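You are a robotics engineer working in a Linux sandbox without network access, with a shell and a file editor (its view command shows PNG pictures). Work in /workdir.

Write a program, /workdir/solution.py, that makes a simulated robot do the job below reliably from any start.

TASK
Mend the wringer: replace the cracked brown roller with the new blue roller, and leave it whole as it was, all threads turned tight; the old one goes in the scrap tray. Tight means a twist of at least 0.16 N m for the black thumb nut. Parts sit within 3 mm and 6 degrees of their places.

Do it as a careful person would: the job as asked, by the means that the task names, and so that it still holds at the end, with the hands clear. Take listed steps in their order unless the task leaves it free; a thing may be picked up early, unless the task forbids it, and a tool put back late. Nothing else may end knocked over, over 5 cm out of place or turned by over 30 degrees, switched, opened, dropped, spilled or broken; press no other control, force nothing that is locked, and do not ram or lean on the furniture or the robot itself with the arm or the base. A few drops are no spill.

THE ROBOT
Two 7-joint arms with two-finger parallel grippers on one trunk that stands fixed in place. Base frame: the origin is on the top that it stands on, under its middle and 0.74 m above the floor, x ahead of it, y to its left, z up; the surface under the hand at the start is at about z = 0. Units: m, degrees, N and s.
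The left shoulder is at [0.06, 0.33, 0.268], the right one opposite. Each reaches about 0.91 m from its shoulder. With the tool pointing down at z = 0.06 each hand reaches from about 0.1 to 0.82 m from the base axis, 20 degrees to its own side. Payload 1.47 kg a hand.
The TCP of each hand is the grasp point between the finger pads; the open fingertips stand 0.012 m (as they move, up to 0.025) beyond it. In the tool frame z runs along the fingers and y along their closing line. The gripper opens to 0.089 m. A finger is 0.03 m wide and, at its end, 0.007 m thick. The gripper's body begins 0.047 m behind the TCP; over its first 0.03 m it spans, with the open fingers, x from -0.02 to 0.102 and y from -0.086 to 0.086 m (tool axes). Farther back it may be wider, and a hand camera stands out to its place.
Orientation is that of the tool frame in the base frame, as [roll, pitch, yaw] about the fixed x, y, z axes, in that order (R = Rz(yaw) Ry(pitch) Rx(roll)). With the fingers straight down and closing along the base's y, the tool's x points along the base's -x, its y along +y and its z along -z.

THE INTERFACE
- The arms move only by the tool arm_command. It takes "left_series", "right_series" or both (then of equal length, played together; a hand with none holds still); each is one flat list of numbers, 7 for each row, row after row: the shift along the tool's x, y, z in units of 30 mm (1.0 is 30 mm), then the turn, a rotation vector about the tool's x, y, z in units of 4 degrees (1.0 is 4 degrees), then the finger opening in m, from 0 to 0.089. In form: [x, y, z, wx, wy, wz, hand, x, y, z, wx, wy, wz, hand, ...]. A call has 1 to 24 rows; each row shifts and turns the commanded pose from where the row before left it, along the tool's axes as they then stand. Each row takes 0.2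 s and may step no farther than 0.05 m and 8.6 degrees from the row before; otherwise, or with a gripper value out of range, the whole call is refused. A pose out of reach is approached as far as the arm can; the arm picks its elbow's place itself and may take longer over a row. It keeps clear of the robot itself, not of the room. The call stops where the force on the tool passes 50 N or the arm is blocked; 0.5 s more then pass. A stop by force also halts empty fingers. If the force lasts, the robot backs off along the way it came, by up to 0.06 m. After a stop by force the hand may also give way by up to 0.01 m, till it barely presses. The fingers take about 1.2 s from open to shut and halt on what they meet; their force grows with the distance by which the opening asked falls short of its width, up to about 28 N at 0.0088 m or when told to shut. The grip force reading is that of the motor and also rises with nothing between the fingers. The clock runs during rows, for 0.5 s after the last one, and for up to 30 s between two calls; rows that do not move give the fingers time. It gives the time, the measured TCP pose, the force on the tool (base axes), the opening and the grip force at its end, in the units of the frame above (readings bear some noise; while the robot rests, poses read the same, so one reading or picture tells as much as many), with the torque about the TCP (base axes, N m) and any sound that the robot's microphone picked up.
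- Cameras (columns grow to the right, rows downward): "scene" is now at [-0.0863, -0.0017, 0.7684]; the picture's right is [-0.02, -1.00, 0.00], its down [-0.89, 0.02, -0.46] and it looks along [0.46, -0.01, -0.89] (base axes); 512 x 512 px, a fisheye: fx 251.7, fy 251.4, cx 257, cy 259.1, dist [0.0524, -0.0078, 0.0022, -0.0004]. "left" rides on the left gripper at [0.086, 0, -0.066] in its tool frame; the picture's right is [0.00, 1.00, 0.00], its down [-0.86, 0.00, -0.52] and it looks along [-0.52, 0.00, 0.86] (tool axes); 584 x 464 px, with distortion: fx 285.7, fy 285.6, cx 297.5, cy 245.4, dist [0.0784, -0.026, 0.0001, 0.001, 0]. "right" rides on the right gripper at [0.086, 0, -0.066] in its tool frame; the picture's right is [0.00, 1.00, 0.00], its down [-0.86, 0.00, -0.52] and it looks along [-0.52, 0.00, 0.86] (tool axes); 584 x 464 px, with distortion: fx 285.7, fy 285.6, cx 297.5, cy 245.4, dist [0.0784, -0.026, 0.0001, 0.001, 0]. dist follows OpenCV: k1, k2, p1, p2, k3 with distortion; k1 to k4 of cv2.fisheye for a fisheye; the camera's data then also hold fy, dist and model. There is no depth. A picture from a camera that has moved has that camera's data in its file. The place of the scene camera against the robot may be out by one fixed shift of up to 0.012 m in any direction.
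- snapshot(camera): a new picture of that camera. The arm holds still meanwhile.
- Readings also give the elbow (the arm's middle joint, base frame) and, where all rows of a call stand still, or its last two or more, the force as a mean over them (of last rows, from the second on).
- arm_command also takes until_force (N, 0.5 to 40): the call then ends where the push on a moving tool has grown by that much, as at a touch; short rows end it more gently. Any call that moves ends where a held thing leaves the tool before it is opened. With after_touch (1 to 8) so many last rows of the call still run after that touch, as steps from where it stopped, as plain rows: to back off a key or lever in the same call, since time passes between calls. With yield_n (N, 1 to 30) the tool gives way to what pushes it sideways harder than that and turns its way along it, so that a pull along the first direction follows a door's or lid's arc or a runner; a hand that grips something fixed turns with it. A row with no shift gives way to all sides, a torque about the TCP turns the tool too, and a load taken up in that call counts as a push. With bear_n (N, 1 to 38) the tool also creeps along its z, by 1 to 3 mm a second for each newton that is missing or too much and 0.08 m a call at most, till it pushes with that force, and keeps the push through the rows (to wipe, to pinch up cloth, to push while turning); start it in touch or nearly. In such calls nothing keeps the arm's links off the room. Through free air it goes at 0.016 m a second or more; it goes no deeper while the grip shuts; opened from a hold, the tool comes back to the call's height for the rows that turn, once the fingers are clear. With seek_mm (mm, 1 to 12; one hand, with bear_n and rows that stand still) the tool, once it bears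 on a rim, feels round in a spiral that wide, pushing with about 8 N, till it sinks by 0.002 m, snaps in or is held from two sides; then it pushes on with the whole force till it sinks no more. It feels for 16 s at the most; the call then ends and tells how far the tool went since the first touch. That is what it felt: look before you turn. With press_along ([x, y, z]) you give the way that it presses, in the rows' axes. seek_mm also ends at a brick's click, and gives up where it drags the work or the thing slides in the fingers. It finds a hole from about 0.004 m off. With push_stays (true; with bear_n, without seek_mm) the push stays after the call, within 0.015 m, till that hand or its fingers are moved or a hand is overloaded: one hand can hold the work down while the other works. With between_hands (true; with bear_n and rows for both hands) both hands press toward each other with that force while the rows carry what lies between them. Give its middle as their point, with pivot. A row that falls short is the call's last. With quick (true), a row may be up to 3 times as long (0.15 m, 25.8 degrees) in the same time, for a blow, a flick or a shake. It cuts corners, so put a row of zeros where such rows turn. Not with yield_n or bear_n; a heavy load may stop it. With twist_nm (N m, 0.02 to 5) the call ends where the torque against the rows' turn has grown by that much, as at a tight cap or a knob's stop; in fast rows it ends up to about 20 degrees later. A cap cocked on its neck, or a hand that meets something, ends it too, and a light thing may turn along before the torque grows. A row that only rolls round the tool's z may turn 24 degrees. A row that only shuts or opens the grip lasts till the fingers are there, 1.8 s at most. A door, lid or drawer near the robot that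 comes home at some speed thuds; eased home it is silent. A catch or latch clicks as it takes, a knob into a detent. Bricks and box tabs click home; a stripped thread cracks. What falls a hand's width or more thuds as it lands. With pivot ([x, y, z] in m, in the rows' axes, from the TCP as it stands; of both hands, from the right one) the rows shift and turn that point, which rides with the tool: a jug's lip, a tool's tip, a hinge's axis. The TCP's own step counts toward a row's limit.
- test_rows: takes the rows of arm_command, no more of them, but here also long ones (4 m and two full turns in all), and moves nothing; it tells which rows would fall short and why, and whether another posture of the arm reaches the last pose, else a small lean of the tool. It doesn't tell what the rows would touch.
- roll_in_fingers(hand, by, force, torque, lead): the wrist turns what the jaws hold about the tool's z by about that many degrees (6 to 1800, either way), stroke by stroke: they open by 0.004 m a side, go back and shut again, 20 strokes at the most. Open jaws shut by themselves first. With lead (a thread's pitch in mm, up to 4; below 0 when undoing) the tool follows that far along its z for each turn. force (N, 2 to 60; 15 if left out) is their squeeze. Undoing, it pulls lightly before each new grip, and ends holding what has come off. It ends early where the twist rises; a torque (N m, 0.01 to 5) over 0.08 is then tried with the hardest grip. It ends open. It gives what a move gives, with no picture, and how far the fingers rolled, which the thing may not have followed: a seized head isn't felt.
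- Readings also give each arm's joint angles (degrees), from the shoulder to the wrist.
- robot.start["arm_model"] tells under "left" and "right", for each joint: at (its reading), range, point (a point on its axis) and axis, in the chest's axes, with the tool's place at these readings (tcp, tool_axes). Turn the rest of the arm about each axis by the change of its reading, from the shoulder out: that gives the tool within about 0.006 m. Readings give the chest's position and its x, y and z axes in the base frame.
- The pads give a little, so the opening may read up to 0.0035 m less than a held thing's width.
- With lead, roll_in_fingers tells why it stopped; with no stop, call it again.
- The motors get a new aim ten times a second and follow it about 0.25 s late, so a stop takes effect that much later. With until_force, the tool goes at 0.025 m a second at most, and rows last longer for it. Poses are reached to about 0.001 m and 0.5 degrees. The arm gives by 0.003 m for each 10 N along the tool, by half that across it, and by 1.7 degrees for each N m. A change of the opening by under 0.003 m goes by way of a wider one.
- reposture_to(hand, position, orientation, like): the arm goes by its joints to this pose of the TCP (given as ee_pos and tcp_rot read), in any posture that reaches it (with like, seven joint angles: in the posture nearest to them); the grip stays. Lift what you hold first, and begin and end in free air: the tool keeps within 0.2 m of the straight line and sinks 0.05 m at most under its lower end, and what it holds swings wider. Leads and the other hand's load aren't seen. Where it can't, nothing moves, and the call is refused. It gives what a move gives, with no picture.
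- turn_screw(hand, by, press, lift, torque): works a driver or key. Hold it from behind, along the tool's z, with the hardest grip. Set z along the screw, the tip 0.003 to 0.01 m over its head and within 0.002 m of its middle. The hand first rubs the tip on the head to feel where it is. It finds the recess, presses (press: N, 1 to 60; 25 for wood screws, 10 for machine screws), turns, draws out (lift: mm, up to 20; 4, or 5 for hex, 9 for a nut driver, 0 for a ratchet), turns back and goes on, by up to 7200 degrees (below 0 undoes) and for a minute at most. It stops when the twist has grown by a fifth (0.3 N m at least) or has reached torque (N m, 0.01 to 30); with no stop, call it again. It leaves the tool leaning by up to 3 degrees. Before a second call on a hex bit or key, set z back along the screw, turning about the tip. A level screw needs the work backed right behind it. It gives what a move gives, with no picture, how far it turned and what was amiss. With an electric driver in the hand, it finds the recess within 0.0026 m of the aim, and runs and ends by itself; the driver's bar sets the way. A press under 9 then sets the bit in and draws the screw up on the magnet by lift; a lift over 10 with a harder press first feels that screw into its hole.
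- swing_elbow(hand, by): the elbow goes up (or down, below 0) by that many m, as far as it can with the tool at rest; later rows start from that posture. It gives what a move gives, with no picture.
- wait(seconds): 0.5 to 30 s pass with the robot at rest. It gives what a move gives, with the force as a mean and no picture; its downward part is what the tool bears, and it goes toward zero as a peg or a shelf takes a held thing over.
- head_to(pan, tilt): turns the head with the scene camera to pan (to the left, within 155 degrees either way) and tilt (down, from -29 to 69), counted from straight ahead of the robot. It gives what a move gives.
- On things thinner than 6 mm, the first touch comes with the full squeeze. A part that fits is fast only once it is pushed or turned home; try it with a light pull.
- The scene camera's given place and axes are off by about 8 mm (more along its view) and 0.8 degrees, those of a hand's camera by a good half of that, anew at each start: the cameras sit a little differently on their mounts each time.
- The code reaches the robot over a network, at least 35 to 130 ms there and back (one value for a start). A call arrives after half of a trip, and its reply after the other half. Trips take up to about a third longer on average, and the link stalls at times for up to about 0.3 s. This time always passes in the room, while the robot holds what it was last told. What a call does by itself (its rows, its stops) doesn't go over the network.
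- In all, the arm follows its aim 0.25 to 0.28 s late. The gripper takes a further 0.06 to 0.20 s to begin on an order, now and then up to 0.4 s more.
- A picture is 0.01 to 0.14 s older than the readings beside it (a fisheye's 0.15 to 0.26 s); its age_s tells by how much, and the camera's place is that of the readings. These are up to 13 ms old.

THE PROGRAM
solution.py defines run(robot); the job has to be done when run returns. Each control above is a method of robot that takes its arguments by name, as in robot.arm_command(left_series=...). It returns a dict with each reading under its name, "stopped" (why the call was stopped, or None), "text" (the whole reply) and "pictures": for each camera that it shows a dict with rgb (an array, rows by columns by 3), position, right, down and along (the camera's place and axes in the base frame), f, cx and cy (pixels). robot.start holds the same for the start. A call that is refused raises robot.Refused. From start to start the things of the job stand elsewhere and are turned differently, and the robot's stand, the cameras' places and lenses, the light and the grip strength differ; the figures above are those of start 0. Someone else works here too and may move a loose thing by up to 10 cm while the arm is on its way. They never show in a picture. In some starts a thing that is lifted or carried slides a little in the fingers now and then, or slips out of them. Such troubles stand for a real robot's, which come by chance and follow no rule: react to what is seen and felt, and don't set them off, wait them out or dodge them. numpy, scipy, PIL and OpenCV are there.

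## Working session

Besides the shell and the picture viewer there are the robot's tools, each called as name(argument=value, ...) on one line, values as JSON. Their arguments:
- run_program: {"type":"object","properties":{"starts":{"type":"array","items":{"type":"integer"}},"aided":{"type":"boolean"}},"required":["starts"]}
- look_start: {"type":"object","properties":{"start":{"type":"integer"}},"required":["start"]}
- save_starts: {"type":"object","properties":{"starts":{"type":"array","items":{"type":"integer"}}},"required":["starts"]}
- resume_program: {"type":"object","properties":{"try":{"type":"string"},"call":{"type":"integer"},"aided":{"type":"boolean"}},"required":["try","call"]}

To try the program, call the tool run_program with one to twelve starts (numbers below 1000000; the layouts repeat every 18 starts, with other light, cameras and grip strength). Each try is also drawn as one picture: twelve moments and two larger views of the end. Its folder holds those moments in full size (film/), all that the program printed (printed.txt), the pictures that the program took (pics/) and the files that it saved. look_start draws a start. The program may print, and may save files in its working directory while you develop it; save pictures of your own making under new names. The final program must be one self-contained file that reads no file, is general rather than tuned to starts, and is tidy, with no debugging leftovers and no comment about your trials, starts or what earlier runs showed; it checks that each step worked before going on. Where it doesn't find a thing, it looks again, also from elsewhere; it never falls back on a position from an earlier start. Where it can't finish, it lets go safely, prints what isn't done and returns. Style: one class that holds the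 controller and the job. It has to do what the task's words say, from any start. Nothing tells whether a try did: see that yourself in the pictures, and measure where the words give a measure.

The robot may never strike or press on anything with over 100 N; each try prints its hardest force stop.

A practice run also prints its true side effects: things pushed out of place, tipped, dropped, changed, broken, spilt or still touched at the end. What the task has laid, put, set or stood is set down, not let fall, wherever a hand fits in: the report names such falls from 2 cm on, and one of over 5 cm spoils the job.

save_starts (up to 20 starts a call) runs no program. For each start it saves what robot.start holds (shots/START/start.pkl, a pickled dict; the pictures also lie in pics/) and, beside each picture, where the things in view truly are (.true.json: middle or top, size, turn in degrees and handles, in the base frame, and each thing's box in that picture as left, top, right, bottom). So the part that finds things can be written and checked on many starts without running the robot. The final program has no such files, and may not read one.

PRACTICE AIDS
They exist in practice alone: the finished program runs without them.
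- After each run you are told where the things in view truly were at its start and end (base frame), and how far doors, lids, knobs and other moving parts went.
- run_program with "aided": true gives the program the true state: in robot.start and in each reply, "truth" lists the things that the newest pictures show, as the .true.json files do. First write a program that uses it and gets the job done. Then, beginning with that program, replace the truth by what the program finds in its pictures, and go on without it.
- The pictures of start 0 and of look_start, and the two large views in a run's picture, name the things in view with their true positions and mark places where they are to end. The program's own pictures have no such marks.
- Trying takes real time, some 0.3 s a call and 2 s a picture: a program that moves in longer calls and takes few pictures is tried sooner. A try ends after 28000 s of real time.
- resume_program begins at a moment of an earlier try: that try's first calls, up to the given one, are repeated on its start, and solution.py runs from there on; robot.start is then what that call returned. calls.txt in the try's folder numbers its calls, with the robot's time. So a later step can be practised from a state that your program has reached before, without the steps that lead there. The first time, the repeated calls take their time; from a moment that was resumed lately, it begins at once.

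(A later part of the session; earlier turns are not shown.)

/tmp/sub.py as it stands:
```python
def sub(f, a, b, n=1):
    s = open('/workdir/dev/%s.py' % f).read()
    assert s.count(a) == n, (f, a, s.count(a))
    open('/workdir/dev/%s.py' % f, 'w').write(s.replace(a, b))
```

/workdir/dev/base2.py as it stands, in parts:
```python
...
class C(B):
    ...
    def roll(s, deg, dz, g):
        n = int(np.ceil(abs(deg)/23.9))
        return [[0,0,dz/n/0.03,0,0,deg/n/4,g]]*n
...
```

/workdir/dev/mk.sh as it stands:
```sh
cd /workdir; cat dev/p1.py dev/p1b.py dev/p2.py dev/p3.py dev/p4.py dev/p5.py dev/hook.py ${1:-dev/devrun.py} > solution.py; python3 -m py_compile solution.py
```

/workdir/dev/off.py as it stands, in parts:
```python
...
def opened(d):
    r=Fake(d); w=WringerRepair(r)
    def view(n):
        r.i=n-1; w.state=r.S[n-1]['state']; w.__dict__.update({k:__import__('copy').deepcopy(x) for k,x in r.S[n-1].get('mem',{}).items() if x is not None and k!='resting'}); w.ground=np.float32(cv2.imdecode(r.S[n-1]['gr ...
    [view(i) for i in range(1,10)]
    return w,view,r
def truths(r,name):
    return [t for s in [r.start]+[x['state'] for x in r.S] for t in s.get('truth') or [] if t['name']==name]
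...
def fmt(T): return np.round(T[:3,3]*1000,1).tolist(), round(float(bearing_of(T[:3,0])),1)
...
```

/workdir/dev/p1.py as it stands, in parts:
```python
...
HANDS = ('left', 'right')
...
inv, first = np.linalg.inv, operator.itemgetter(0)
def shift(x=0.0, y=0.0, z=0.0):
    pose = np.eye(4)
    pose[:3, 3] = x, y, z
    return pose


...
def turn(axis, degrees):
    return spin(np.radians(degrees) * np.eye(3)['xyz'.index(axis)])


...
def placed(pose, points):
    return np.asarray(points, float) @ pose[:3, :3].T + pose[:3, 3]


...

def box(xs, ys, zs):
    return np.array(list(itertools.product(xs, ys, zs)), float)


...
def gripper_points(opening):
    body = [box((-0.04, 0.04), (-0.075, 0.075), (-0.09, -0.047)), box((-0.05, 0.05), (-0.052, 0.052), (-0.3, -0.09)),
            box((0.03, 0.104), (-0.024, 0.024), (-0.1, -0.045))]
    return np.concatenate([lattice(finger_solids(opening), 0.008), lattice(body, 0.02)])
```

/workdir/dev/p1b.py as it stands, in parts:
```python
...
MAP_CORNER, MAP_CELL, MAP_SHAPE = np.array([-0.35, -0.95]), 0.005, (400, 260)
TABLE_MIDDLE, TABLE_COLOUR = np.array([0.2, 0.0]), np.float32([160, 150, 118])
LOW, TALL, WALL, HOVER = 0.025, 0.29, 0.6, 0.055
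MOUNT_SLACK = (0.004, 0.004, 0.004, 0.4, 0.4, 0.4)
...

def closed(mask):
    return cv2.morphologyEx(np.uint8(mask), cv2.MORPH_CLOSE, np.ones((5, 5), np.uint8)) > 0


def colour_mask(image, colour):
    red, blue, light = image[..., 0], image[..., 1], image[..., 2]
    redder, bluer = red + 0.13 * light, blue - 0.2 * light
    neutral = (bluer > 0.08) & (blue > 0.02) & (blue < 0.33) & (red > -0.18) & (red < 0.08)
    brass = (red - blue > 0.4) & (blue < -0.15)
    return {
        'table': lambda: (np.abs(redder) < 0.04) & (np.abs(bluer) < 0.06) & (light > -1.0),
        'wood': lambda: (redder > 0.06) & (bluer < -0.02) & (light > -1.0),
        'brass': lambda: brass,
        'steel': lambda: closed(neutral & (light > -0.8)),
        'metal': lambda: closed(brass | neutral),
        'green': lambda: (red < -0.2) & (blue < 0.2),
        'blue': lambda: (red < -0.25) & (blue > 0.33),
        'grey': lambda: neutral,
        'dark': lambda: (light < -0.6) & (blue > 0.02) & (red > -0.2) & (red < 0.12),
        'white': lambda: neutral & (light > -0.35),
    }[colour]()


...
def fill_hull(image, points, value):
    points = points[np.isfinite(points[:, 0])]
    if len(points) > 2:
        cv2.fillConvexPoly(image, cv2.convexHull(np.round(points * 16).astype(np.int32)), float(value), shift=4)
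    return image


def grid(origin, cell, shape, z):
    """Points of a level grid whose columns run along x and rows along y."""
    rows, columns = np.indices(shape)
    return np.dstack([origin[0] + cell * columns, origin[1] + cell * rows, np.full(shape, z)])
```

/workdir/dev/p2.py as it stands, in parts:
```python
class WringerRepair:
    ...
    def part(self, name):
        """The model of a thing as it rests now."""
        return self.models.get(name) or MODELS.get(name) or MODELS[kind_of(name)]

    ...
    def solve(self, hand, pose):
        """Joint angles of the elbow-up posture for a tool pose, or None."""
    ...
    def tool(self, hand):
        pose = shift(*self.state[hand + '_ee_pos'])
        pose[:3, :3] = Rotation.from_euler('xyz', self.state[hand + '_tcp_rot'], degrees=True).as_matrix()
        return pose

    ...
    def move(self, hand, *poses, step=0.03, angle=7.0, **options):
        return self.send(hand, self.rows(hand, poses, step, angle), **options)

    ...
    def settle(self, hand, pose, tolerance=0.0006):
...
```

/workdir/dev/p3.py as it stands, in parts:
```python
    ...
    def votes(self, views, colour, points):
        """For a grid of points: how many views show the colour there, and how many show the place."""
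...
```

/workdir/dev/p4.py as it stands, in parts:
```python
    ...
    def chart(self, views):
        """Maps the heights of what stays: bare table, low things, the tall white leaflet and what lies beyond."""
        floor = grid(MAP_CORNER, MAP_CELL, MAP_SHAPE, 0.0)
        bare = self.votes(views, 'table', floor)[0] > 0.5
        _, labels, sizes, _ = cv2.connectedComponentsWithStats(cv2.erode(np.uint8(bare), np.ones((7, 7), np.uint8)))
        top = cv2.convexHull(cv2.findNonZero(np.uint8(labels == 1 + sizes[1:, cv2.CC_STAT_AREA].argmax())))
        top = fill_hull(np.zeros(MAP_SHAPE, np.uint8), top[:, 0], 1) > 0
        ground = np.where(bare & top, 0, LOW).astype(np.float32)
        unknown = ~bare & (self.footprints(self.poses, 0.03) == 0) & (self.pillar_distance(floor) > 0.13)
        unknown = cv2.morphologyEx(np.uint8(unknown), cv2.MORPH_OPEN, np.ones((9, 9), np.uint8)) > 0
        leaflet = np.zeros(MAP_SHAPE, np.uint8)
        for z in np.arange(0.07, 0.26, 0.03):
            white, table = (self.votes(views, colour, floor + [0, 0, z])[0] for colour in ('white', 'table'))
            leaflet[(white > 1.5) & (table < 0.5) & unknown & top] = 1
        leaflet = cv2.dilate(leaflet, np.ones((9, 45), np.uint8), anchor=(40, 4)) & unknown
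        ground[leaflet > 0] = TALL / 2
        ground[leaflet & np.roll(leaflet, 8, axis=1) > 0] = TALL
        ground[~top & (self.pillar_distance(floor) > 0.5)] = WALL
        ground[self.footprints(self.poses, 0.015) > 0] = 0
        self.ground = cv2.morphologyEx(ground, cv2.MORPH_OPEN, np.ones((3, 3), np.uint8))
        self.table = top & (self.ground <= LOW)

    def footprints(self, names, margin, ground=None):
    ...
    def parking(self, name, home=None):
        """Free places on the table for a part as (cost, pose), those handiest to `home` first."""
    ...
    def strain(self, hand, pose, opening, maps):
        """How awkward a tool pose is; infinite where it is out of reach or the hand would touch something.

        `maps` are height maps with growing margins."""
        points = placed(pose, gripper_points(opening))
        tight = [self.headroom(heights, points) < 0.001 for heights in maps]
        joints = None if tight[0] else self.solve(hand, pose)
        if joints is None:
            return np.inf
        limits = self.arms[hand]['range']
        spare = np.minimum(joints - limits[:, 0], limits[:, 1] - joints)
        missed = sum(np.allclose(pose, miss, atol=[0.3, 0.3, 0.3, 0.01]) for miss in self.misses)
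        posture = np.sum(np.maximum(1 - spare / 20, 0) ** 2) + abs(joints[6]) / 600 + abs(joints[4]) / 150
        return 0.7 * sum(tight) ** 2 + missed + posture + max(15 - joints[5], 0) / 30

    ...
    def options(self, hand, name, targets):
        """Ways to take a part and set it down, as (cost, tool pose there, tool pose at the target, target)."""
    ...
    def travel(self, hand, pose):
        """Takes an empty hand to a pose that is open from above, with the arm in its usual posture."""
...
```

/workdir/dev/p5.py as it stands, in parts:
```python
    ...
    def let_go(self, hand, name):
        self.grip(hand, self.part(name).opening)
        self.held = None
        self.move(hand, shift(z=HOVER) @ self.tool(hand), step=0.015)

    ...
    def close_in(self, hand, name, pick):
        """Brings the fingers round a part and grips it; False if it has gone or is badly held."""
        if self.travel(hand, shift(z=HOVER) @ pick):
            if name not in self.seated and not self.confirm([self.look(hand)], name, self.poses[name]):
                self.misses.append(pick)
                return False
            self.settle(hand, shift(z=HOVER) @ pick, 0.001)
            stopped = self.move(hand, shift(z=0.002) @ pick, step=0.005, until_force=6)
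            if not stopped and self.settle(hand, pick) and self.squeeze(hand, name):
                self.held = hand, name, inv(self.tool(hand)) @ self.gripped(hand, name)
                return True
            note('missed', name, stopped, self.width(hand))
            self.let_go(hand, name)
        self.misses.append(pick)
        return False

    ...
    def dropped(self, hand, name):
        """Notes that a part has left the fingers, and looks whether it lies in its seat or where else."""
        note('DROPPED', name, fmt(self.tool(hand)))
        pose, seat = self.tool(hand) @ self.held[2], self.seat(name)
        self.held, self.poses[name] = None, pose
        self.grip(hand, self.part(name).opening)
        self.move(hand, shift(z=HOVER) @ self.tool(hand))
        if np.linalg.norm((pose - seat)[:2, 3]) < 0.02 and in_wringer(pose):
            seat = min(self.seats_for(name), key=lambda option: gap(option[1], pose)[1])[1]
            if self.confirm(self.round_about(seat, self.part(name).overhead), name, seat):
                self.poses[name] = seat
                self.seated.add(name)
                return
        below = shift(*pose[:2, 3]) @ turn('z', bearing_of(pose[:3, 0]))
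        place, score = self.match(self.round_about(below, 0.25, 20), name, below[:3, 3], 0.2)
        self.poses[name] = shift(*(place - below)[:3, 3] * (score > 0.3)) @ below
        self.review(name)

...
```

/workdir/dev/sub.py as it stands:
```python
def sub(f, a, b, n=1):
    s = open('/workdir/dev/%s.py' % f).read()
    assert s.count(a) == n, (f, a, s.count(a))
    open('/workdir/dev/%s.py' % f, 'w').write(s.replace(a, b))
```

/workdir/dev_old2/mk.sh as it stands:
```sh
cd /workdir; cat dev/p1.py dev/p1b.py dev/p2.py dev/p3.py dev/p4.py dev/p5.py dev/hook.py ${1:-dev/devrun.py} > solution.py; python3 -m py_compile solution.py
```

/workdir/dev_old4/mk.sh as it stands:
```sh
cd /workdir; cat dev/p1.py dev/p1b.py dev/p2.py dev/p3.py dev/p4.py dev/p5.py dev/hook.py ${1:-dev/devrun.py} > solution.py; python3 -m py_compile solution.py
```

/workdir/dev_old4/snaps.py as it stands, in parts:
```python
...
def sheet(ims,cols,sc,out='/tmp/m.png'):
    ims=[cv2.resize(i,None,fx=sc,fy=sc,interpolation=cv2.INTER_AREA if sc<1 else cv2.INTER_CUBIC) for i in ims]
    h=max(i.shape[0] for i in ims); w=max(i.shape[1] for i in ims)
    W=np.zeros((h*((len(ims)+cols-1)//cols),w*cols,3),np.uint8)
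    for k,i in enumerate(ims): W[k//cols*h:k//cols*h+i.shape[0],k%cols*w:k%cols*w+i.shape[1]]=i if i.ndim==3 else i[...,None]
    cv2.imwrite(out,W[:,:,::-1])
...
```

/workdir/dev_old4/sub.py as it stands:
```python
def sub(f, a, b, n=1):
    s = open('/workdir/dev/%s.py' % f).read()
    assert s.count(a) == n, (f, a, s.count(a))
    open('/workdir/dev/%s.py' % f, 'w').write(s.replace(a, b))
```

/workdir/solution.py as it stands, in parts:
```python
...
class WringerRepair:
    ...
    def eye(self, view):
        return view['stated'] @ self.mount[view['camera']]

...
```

View /tmp/m.png

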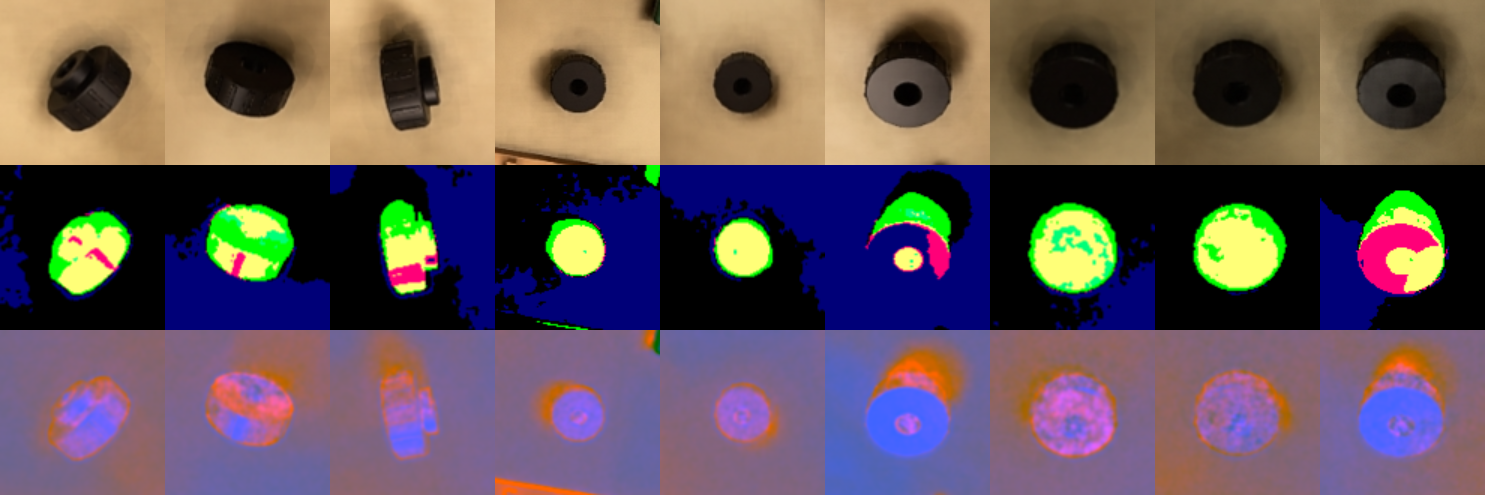

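```bash
cd /workdir && cat > /tmp/e.py <<'EOF'
exec(open('/workdir/dev/sub.py').read())
sub('p1b', "'dark': lambda: (light < -0.6) & (blue > 0.02) & (red > -0.2) & (red < 0.12),", "'dark': lambda: (neutral & (light < -0.45)) | ((light < -1.25) & (red > -0.15)),")
s=open('/workdir/dev/p4.py').read()
a=s.index('        leaflet = np.zeros(MAP_SHAPE, np.uint8)'); b=s.index("        ground[~top & ")
s=s[:a]+'''        white = np.zeros(MAP_SHAPE, np.uint8)
        for z in np.arange(0.07, 0.26, 0.03):
            shown, table = (self.votes(views, colour, floor + [0, 0, z])[0] for colour in ('white', 'table'))
            white[(shown > 1.5) & (table < 0.5) & unknown & top] = 1
        ground[cv2.dilate(white, np.ones((9, 9), np.uint8)) & unknown > 0] = TALL
        if white.any():
            leaflet = largest_hull(cv2.dilate(white, np.ones((13, 55), np.uint8), anchor=(40, 6)) & unknown & top)
            corners = cv2.boxPoints(cv2.minAreaRect(cv2.findNonZero(np.uint8(leaflet)))) * MAP_CELL + MAP_CORNER
            backward = max((side / np.linalg.norm(side) for side in corners - np.roll(corners, 1, 0)), key=first)
            behind = floor[..., :2] @ backward - (corners @ backward).min()
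            ground[leaflet] = np.clip(LEAFLET_SLOPE * behind[leaflet], 0.005, TALL)
'''+s[b:]
a=s.index('        _, labels, sizes, _ = cv2.connected'); b=s.index("        ground = np.where(bare & top")
s=s[:a]+"        top = largest_hull(cv2.erode(np.uint8(bare), np.ones((7, 7), np.uint8)))\n"+s[b:]
open('/workdir/dev/p4.py','w').write(s)
sub('p1b', "def grid(origin", '''def largest_hull(mask):
    """The convex hull of a mask's largest blob, as a mask."""
    _, labels, sizes, _ = cv2.connectedComponentsWithStats(mask)
    blob = np.uint8(labels == 1 + sizes[1:, cv2.CC_STAT_AREA].argmax())
    return fill_hull(blob, cv2.findNonZero(blob)[:, 0], 1) > 0


def grid(origin''')
sub('p1b', "LOW, TALL, WALL, HOVER = 0.025, 0.29, 0.6, 0.055", "LOW, TALL, WALL, HOVER, LEAFLET_SLOPE = 0.025, 0.29, 0.6, 0.055, 2.8")
EOF
python3 /tmp/e.py; cat > dev/t22.py <<'EOF'
exec(open('/workdir/dev/off.py').read())
ims=[]
for d in sys.argv[1:]:
    w,view,r=opened('runs/'+d)
    V=[view(i) for i in range(1,9)]; view(10); w.mount={k:np.eye(4) for k in w.mount}; w.poses={k:w.poses[k] for k in ('wringer','tray','new roller')}; w.chart(V)
    im=np.uint8(np.dstack([np.minimum(w.ground*800,255),w.table*90+(w.ground==0)*60,w.footprints(w.poses,0)*1200]))
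    t=truths(r,'leaflet')
    if t:
        t=t[0]; P=shift(*t['centre'][:2])@turn('z',t['yaw']); F=placed(inv(P),grid(MAP_CORNER,MAP_CELL,MAP_SHAPE,0.0))
        H=np.where((abs(F[...,0])<0.21)&(abs(F[...,1])<0.0965),(0.0965-abs(F[...,1]))*0.265/0.0965,0)
        front=(abs(F[...,0])<0.19)&(H>0.03)&(H<0.2)&(F[...,1]<0)
        print(d,'under max %.0f mm, cells>3cm %d; front diff pct'%(1000*(H-w.ground).max(),((H-w.ground)>0.03).sum()),np.round(1000*np.percentile((w.ground-H)[front],[5,50,95])))
        cv2.polylines(im,[np.int32((placed(P,[[-.21,-.0965,0],[.21,-.0965,0],[.21,.0965,0],[-.21,.0965,0]])[:,:2]-MAP_CORNER)/MAP_CELL+.5)],True,(255,255,255),1)
    ims.append(np.ascontiguousarray(np.rot90(im[:,:],1)[:,::-1]))
sheet(ims,4,1.0)
EOF
python3 dev/t22.py 018_start{19,30,23,25,46,50,51,52,53,42,44,45} 017_start{27,29,18,22}
```

```text
018_start19 under max 61 mm, cells>3cm 4; front diff pct [ 4. 15. 27.]
018_start30 under max 122 mm, cells>3cm 15; front diff pct [ 8. 12. 16.]
018_start23 under max 242 mm, cells>3cm 707; front diff pct [-91. -23.  39.]
018_start25 under max 131 mm, cells>3cm 730; front diff pct [-85. -26.  26.]
018_start46 under max 228 mm, cells>3cm 94; front diff pct [-33.  -5.  13.]
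018_start50 under max 205 mm, cells>3cm 566; front diff pct [-90.  -2.  92.]
018_start51 under max 58 mm, cells>3cm 5; front diff pct [21. 25. 30.]
018_start52 under max 24 mm, cells>3cm 0; front diff pct [ -8.  58. 123.]
018_start53 under max 83 mm, cells>3cm 72; front diff pct [-20.  80. 170.]
018_start42 under max 99 mm, cells>3cm 86; front diff pct [-35.  -9.   1.]
018_start44 under max 5 mm, cells>3cm 0; front diff pct [ 4. 38. 71.]
018_start45 under max 181 mm, cells>3cm 369; front diff pct [-55.  16.  90.]
017_start27 under max 181 mm, cells>3cm 477; front diff pct [-109.   67.  212.]
017_start29 under max 249 mm, cells>3cm 598; front diff pct [-90.  -9.  74.]
017_start18 under max 105 mm, cells>3cm 403; front diff pct [-75.  27. 131.]
017_start22 under max 51 mm, cells>3cm 21; front diff pct [-21.  26.  74.]
```

View /tmp/m.png

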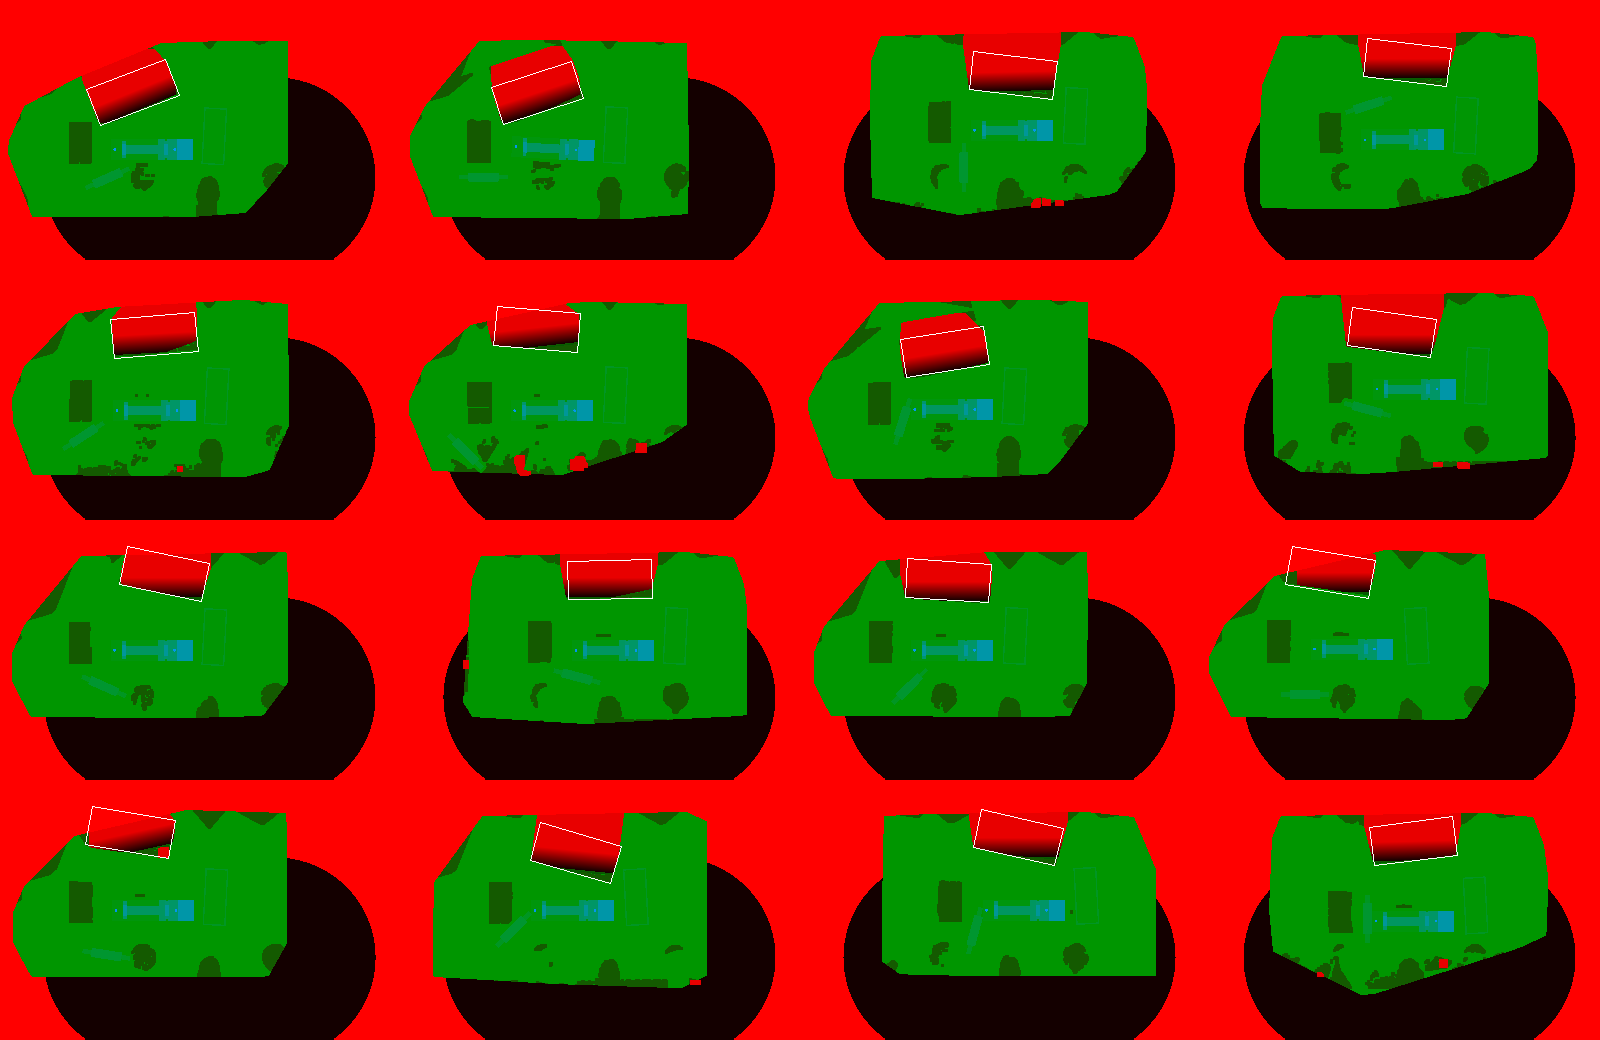

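```bash
cd /workdir && cat > /tmp/e.py <<'EOF'
s=open('/workdir/dev/p4.py').read()
a=s.index('        ground[cv2.dilate(white, np.ones((9, 9)'); b=s.index("        ground[~top & ")
s=s[:a]+'''        if white.any():
            leaflet = largest_hull(cv2.dilate(white, np.ones((25, 65), np.uint8), anchor=(40, 12)) & unknown & top)
            depths = [floor[leaflet] @ turn('z', yaw)[:3, 0] for yaw in range(-40, 41)]
            behind = max((depth - depth.min() for depth in depths), key=lambda depth: np.maximum(0.03 - depth, 0).sum())
            ground[leaflet] = np.clip(LEAFLET_SLOPE * behind, 0.005, TALL)
'''+s[b:]
open('/workdir/dev/p4.py','w').write(s)
EOF
python3 /tmp/e.py; python3 dev/t22.py 018_start{19,30,23,25,46,50,51,52,53,42,44,45} 017_start{27,29,18,22}
```

```text
018_start19 under max 61 mm, cells>3cm 7; front diff pct [-15.  10.  35.]
018_start30 under max 122 mm, cells>3cm 408; front diff pct [-57.  -0.  58.]
018_start23 under max 145 mm, cells>3cm 723; front diff pct [-84. -26.  27.]
018_start25 under max 131 mm, cells>3cm 730; front diff pct [-85. -26.  26.]
018_start46 under max 228 mm, cells>3cm 94; front diff pct [-33.  -7.   3.]
018_start50 under max 205 mm, cells>3cm 488; front diff pct [-55. -14.  26.]
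018_start51 under max 58 mm, cells>3cm 5; front diff pct [-11.  14.  39.]
018_start52 under max 10 mm, cells>3cm 0; front diff pct [ 4. 12. 21.]
018_start53 under max 83 mm, cells>3cm 5; front diff pct [-6.  2. 11.]
018_start42 under max 130 mm, cells>3cm 666; front diff pct [-101.  -15.   73.]
018_start44 under max 2 mm, cells>3cm 0; front diff pct [17. 19. 20.]
018_start45 under max 154 mm, cells>3cm 310; front diff pct [-33. -24. -16.]
017_start27 under max 175 mm, cells>3cm 585; front diff pct [-112.   13.  154.]
017_start29 under max 249 mm, cells>3cm 588; front diff pct [-87.  -9.  72.]
017_start18 under max 85 mm, cells>3cm 516; front diff pct [-67. -10.  47.]
017_start22 under max 24 mm, cells>3cm 0; front diff pct [-1.  0.  2.]
```

View /tmp/m.png

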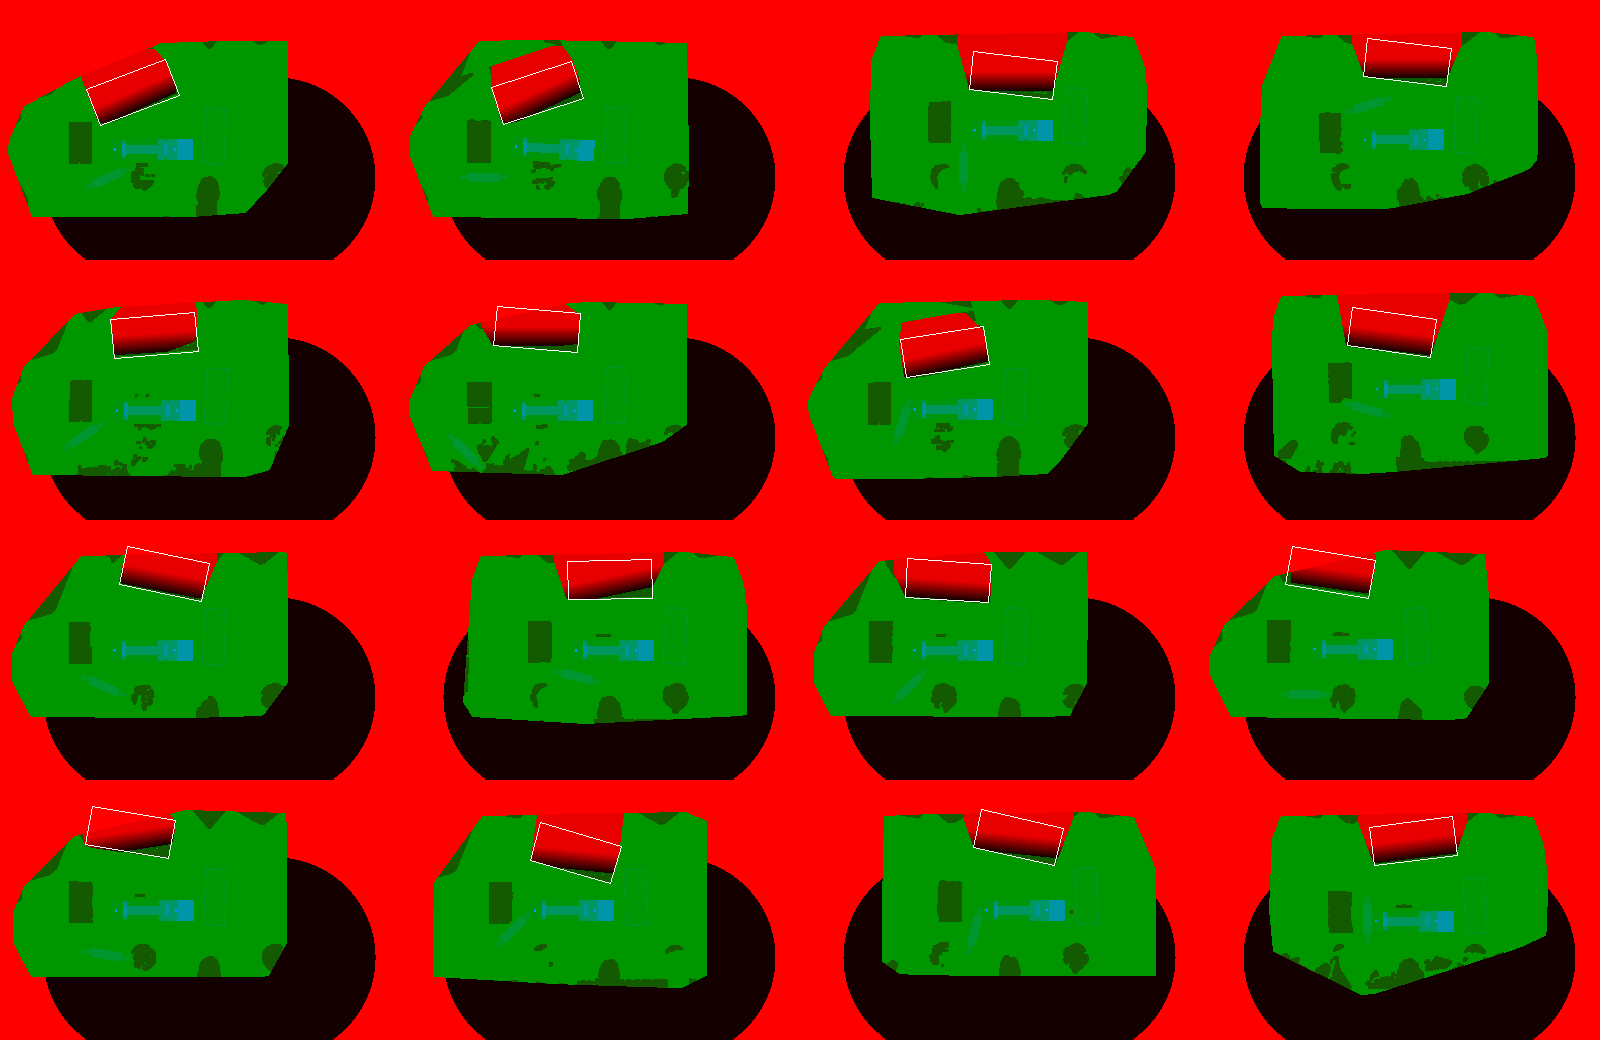

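```bash
cd /workdir && cat > /tmp/e.py <<'EOF'
exec(open('/workdir/dev/sub.py').read())
sub('p4', '''        unknown = cv2.morphologyEx(np.uint8(unknown), cv2.MORPH_OPEN, np.ones((9, 9), np.uint8)) > 0
''', '''        unknown = cv2.morphologyEx(np.uint8(closed(unknown, 7)), cv2.MORPH_OPEN, np.ones((9, 9), np.uint8)) > 0
''')
sub('p1b', '''def closed(mask):
    return cv2.morphologyEx(np.uint8(mask), cv2.MORPH_CLOSE, np.ones((5, 5), np.uint8)) > 0''', '''def closed(mask, size=5):
    return cv2.morphologyEx(np.uint8(mask), cv2.MORPH_CLOSE, np.ones((size, size), np.uint8)) > 0''')
EOF
python3 /tmp/e.py; python3 dev/t22.py 018_start{19,30,23,25,46,50,51,52,53,42,44,45} 017_start{27,29,18,22}
```

```text
018_start19 under max 61 mm, cells>3cm 4; front diff pct [ 1. 17. 34.]
018_start30 under max 22 mm, cells>3cm 0; front diff pct [-1. 15. 32.]
018_start23 under max 47 mm, cells>3cm 2; front diff pct [-7.  1. 10.]
018_start25 under max 33 mm, cells>3cm 1; front diff pct [-8.  1.  9.]
018_start46 under max 228 mm, cells>3cm 8; front diff pct [-9. -7. -6.]
018_start50 under max 205 mm, cells>3cm 19; front diff pct [ 8.  9. 11.]
018_start51 under max 54 mm, cells>3cm 3; front diff pct [-11.  14.  39.]
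018_start52 under max 10 mm, cells>3cm 0; front diff pct [ 8. 17. 25.]
018_start53 under max 83 mm, cells>3cm 4; front diff pct [3. 4. 6.]
018_start42 under max 19 mm, cells>3cm 0; front diff pct [-16.  -7.   1.]
018_start44 under max 2 mm, cells>3cm 0; front diff pct [19. 20. 22.]
018_start45 under max 154 mm, cells>3cm 327; front diff pct [-35. -19.  -2.]
017_start27 under max 0 mm, cells>3cm 0; front diff pct [27. 28. 30.]
017_start29 under max 149 mm, cells>3cm 6; front diff pct [ 6. 15. 23.]
017_start18 under max 9 mm, cells>3cm 0; front diff pct [ 5. 14. 22.]
017_start22 under max 24 mm, cells>3cm 0; front diff pct [-1.  0.  2.]
```

```bash
cd /workdir && python3 - <<'EOF'
exec(open('/workdir/dev/sub.py').read())
sub('p4', "np.clip(LEAFLET_SLOPE * behind, 0.005, TALL)", "np.minimum(LEAFLET_SLOPE * behind + 0.005, TALL)")
EOF
cat > dev/t28.py <<'EOF'
exec(open('/workdir/dev/off.py').read())
for d,name in (('017_start19','near bearing'),('017_start30','near bearing'),('018_start23','old roller')):
    w,view,r=opened('/workdir/runs/'+d)
    V=[view(i) for i in range(1,9)]; view(10); w.mount={k:np.eye(4) for k in w.mount}; w.poses={k:w.poses[k] for k in ('wringer','tray','new roller')}; w.chart(V); g=w.ground
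    view(len(r.S)); w.ground=g; w.models={}; print(d,fmt(w.poses[name]))
    for hand in HANDS[:1+(name=='old roller')]:
      w.opening[hand]=w.part(name).opening
      for T in ([w.parking(name)]+([[(0.0, w.poses['tray'] @ shift(z=0.004) @ turn('z', yaw)) for yaw in (0, 180)]] if name=='old roller' else [])):
        O=w.options(hand,name,T); print(hand,len(T),len(O))
        for cost,pick,put,t in O[:2]:
          print('  ',round(cost,2),fmt(pick),np.round(pick[:3,2],2),fmt(put),np.round(w.solve(hand,pick)))
EOF
python3 dev/t28.py
```

```text
017_start19 ([195.0, 425.0, 108.0], -90.0)
left 400 12
   2.58 ([206.7, 425.0, 141.7], 180.0) [-0.53  0.   -0.85] ([241.7, 790.0, 33.7], 180.0) [-19. -26.   0. 157. -10.  80. 165.]
   2.6 ([206.7, 425.0, 141.7], 180.0) [-0.53  0.   -0.85] ([201.7, 790.0, 33.7], 180.0) [-19. -26.   0. 157. -10.  80. 165.]
017_start30 ([195.0, 425.1, 108.0], -90.0)
left 400 12
   2.79 ([206.7, 425.1, 141.7], 180.0) [-0.53  0.   -0.85] ([-44.2, 720.1, 33.7], -120.0) [-19. -26.   0. 157. -10.  80. 165.]
   2.79 ([206.7, 425.1, 141.7], 180.0) [-0.53  0.   -0.85] ([-39.9, 715.8, 33.7], -150.0) [-19. -26.   0. 157. -10.  80. 165.]
018_start23 ([444.1, 16.5, 0.0], -89.2)
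left 122 1002
   3.99 ([434.9, 16.4, 38.9], -89.2) [ 0.44  0.01 -0.9 ] ([410.0, 10.0, 41.0], -89.2) [ 41.  17.   0. 134. -64.  19.  12.]
   4.03 ([434.7, 31.4, 38.9], -89.2) [ 0.44  0.01 -0.9 ] ([409.8, 25.0, 41.0], -89.2) [ 39.  16.   0. 136. -67.  18.  13.]
left 2 168
   3.71 ([434.7, 31.4, 38.9], -89.2) [ 0.44  0.01 -0.9 ] ([350.8, -328.8, 45.0], 0.0) [ 39.  16.   0. 136. -67.  18.  13.]
   3.71 ([434.7, 31.4, 38.9], -89.2) [ 0.44  0.01 -0.9 ] ([350.8, -328.8, 45.0], 0.0) [ 39.  16.   0. 136. -67.  18.  13.]
right 122 166
   3.96 ([434.9, 16.4, 38.9], 90.8) [ 0.44  0.01 -0.9 ] ([410.0, 10.0, 41.0], 90.8) [ 44.  20.   0. 130. -61.  20.   9.]
   3.96 ([434.7, 31.4, 38.9], 90.8) [ 0.44  0.01 -0.9 ] ([409.8, 25.0, 41.0], 90.8) [ 46.  22.   0. 128. -59.  21.   8.]
right 2 168
   3.4 ([434.7, 31.4, 38.9], 90.8) [ 0.44  0.01 -0.9 ] ([380.8, -328.8, 45.0], 0.0) [ 46.  22.   0. 128. -59.  21.   8.]
   3.4 ([434.7, 31.4, 38.9], 90.8) [ 0.44  0.01 -0.9 ] ([380.8, -328.8, 45.0], 0.0) [ 46.  22.   0. 128. -59.  21.   8.]
```

```bash
cd /workdir && cat > /tmp/e.py <<'EOF'
exec(open('/workdir/dev/sub.py').read())
sub('p1', "def box(xs", '''def retreat(tool):
    """Two tool poses that lead open fingers up from a part, at first within the plane between them."""
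    clear = shift(*0.03 * (np.eye(3)[2] - tool[2, 1] * tool[:3, 1])) @ tool
    return clear, shift(z=0.025) @ clear


def box(xs''')
sub('p1b', "LOW, TALL, WALL, HOVER, LEAFLET_SLOPE = 0.025, 0.29, 0.6, 0.055, 2.8", "LOW, TALL, WALL, LEAFLET_SLOPE = 0.025, 0.29, 0.6, 2.8")
sub('p5', "        self.move(hand, shift(z=HOVER) @ self.tool(hand), step=0.015)", "        self.move(hand, *retreat(self.tool(hand)), step=0.015)")
sub('p5', "        if self.travel(hand, shift(z=HOVER) @ pick):", "        clear, hover = retreat(pick)\n        if self.travel(hand, hover):")
sub('p5', "self.settle(hand, shift(z=HOVER) @ pick, 0.001)", "self.settle(hand, hover, 0.001)")
sub('p5', "self.move(hand, shift(z=0.002) @ pick, step=0.005, until_force=6)", "self.move(hand, clear, shift(z=0.002) @ pick, step=0.005, until_force=6)")
sub('p5', "        self.move(hand, shift(z=HOVER) @ self.tool(hand))\n", "        self.move(hand, *retreat(self.tool(hand)))\n")
sub('p4', "        points = placed(pose, gripper_points(opening))\n        tight", "        points = np.concatenate([placed(stage, gripper_points(opening)) for stage in (pose, retreat(pose)[0])])\n        tight")
EOF
python3 /tmp/e.py; grep -n HOVER dev/p*.py; python3 dev/t28.py | cut -c1-150 | tail -9; sh dev/mk.sh; grep -E "^# (DROPPED|missed|caught|search)" runs/018_start{50,23}/log.txt | head -5
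```

```text
left 2 162
   3.71 ([434.7, 31.4, 38.9], -89.2) [ 0.44  0.01 -0.9 ] ([350.8, -328.8, 45.0], 0.0) [ 39.  16.   0. 136. -67.  18.  13.]
   3.71 ([434.7, 31.4, 38.9], -89.2) [ 0.44  0.01 -0.9 ] ([350.8, -328.8, 45.0], 0.0) [ 39.  16.   0. 136. -67.  18.  13.]
right 122 166
   3.96 ([434.9, 16.4, 38.9], 90.8) [ 0.44  0.01 -0.9 ] ([410.0, 10.0, 41.0], 90.8) [ 44.  20.   0. 130. -61.  20.   9.]
   3.96 ([434.7, 31.4, 38.9], 90.8) [ 0.44  0.01 -0.9 ] ([409.8, 25.0, 41.0], 90.8) [ 46.  22.   0. 128. -59.  21.   8.]
right 2 168
   3.4 ([434.7, 31.4, 38.9], 90.8) [ 0.44  0.01 -0.9 ] ([380.8, -328.8, 45.0], 0.0) [ 46.  22.   0. 128. -59.  21.   8.]
   3.4 ([434.7, 31.4, 38.9], 90.8) [ 0.44  0.01 -0.9 ] ([380.8, -328.8, 45.0], 0.0) [ 46.  22.   0. 128. -59.  21.   8.]
runs/018_start50/log.txt:# DROPPED far nut ([318.6, 167.4, 79.9], 17.1)
runs/018_start50/log.txt:# caught True -0.01
runs/018_start50/log.txt:# caught True -0.05
runs/018_start50/log.txt:# caught True -0.03
runs/018_start50/log.txt:# caught True -0.01
```

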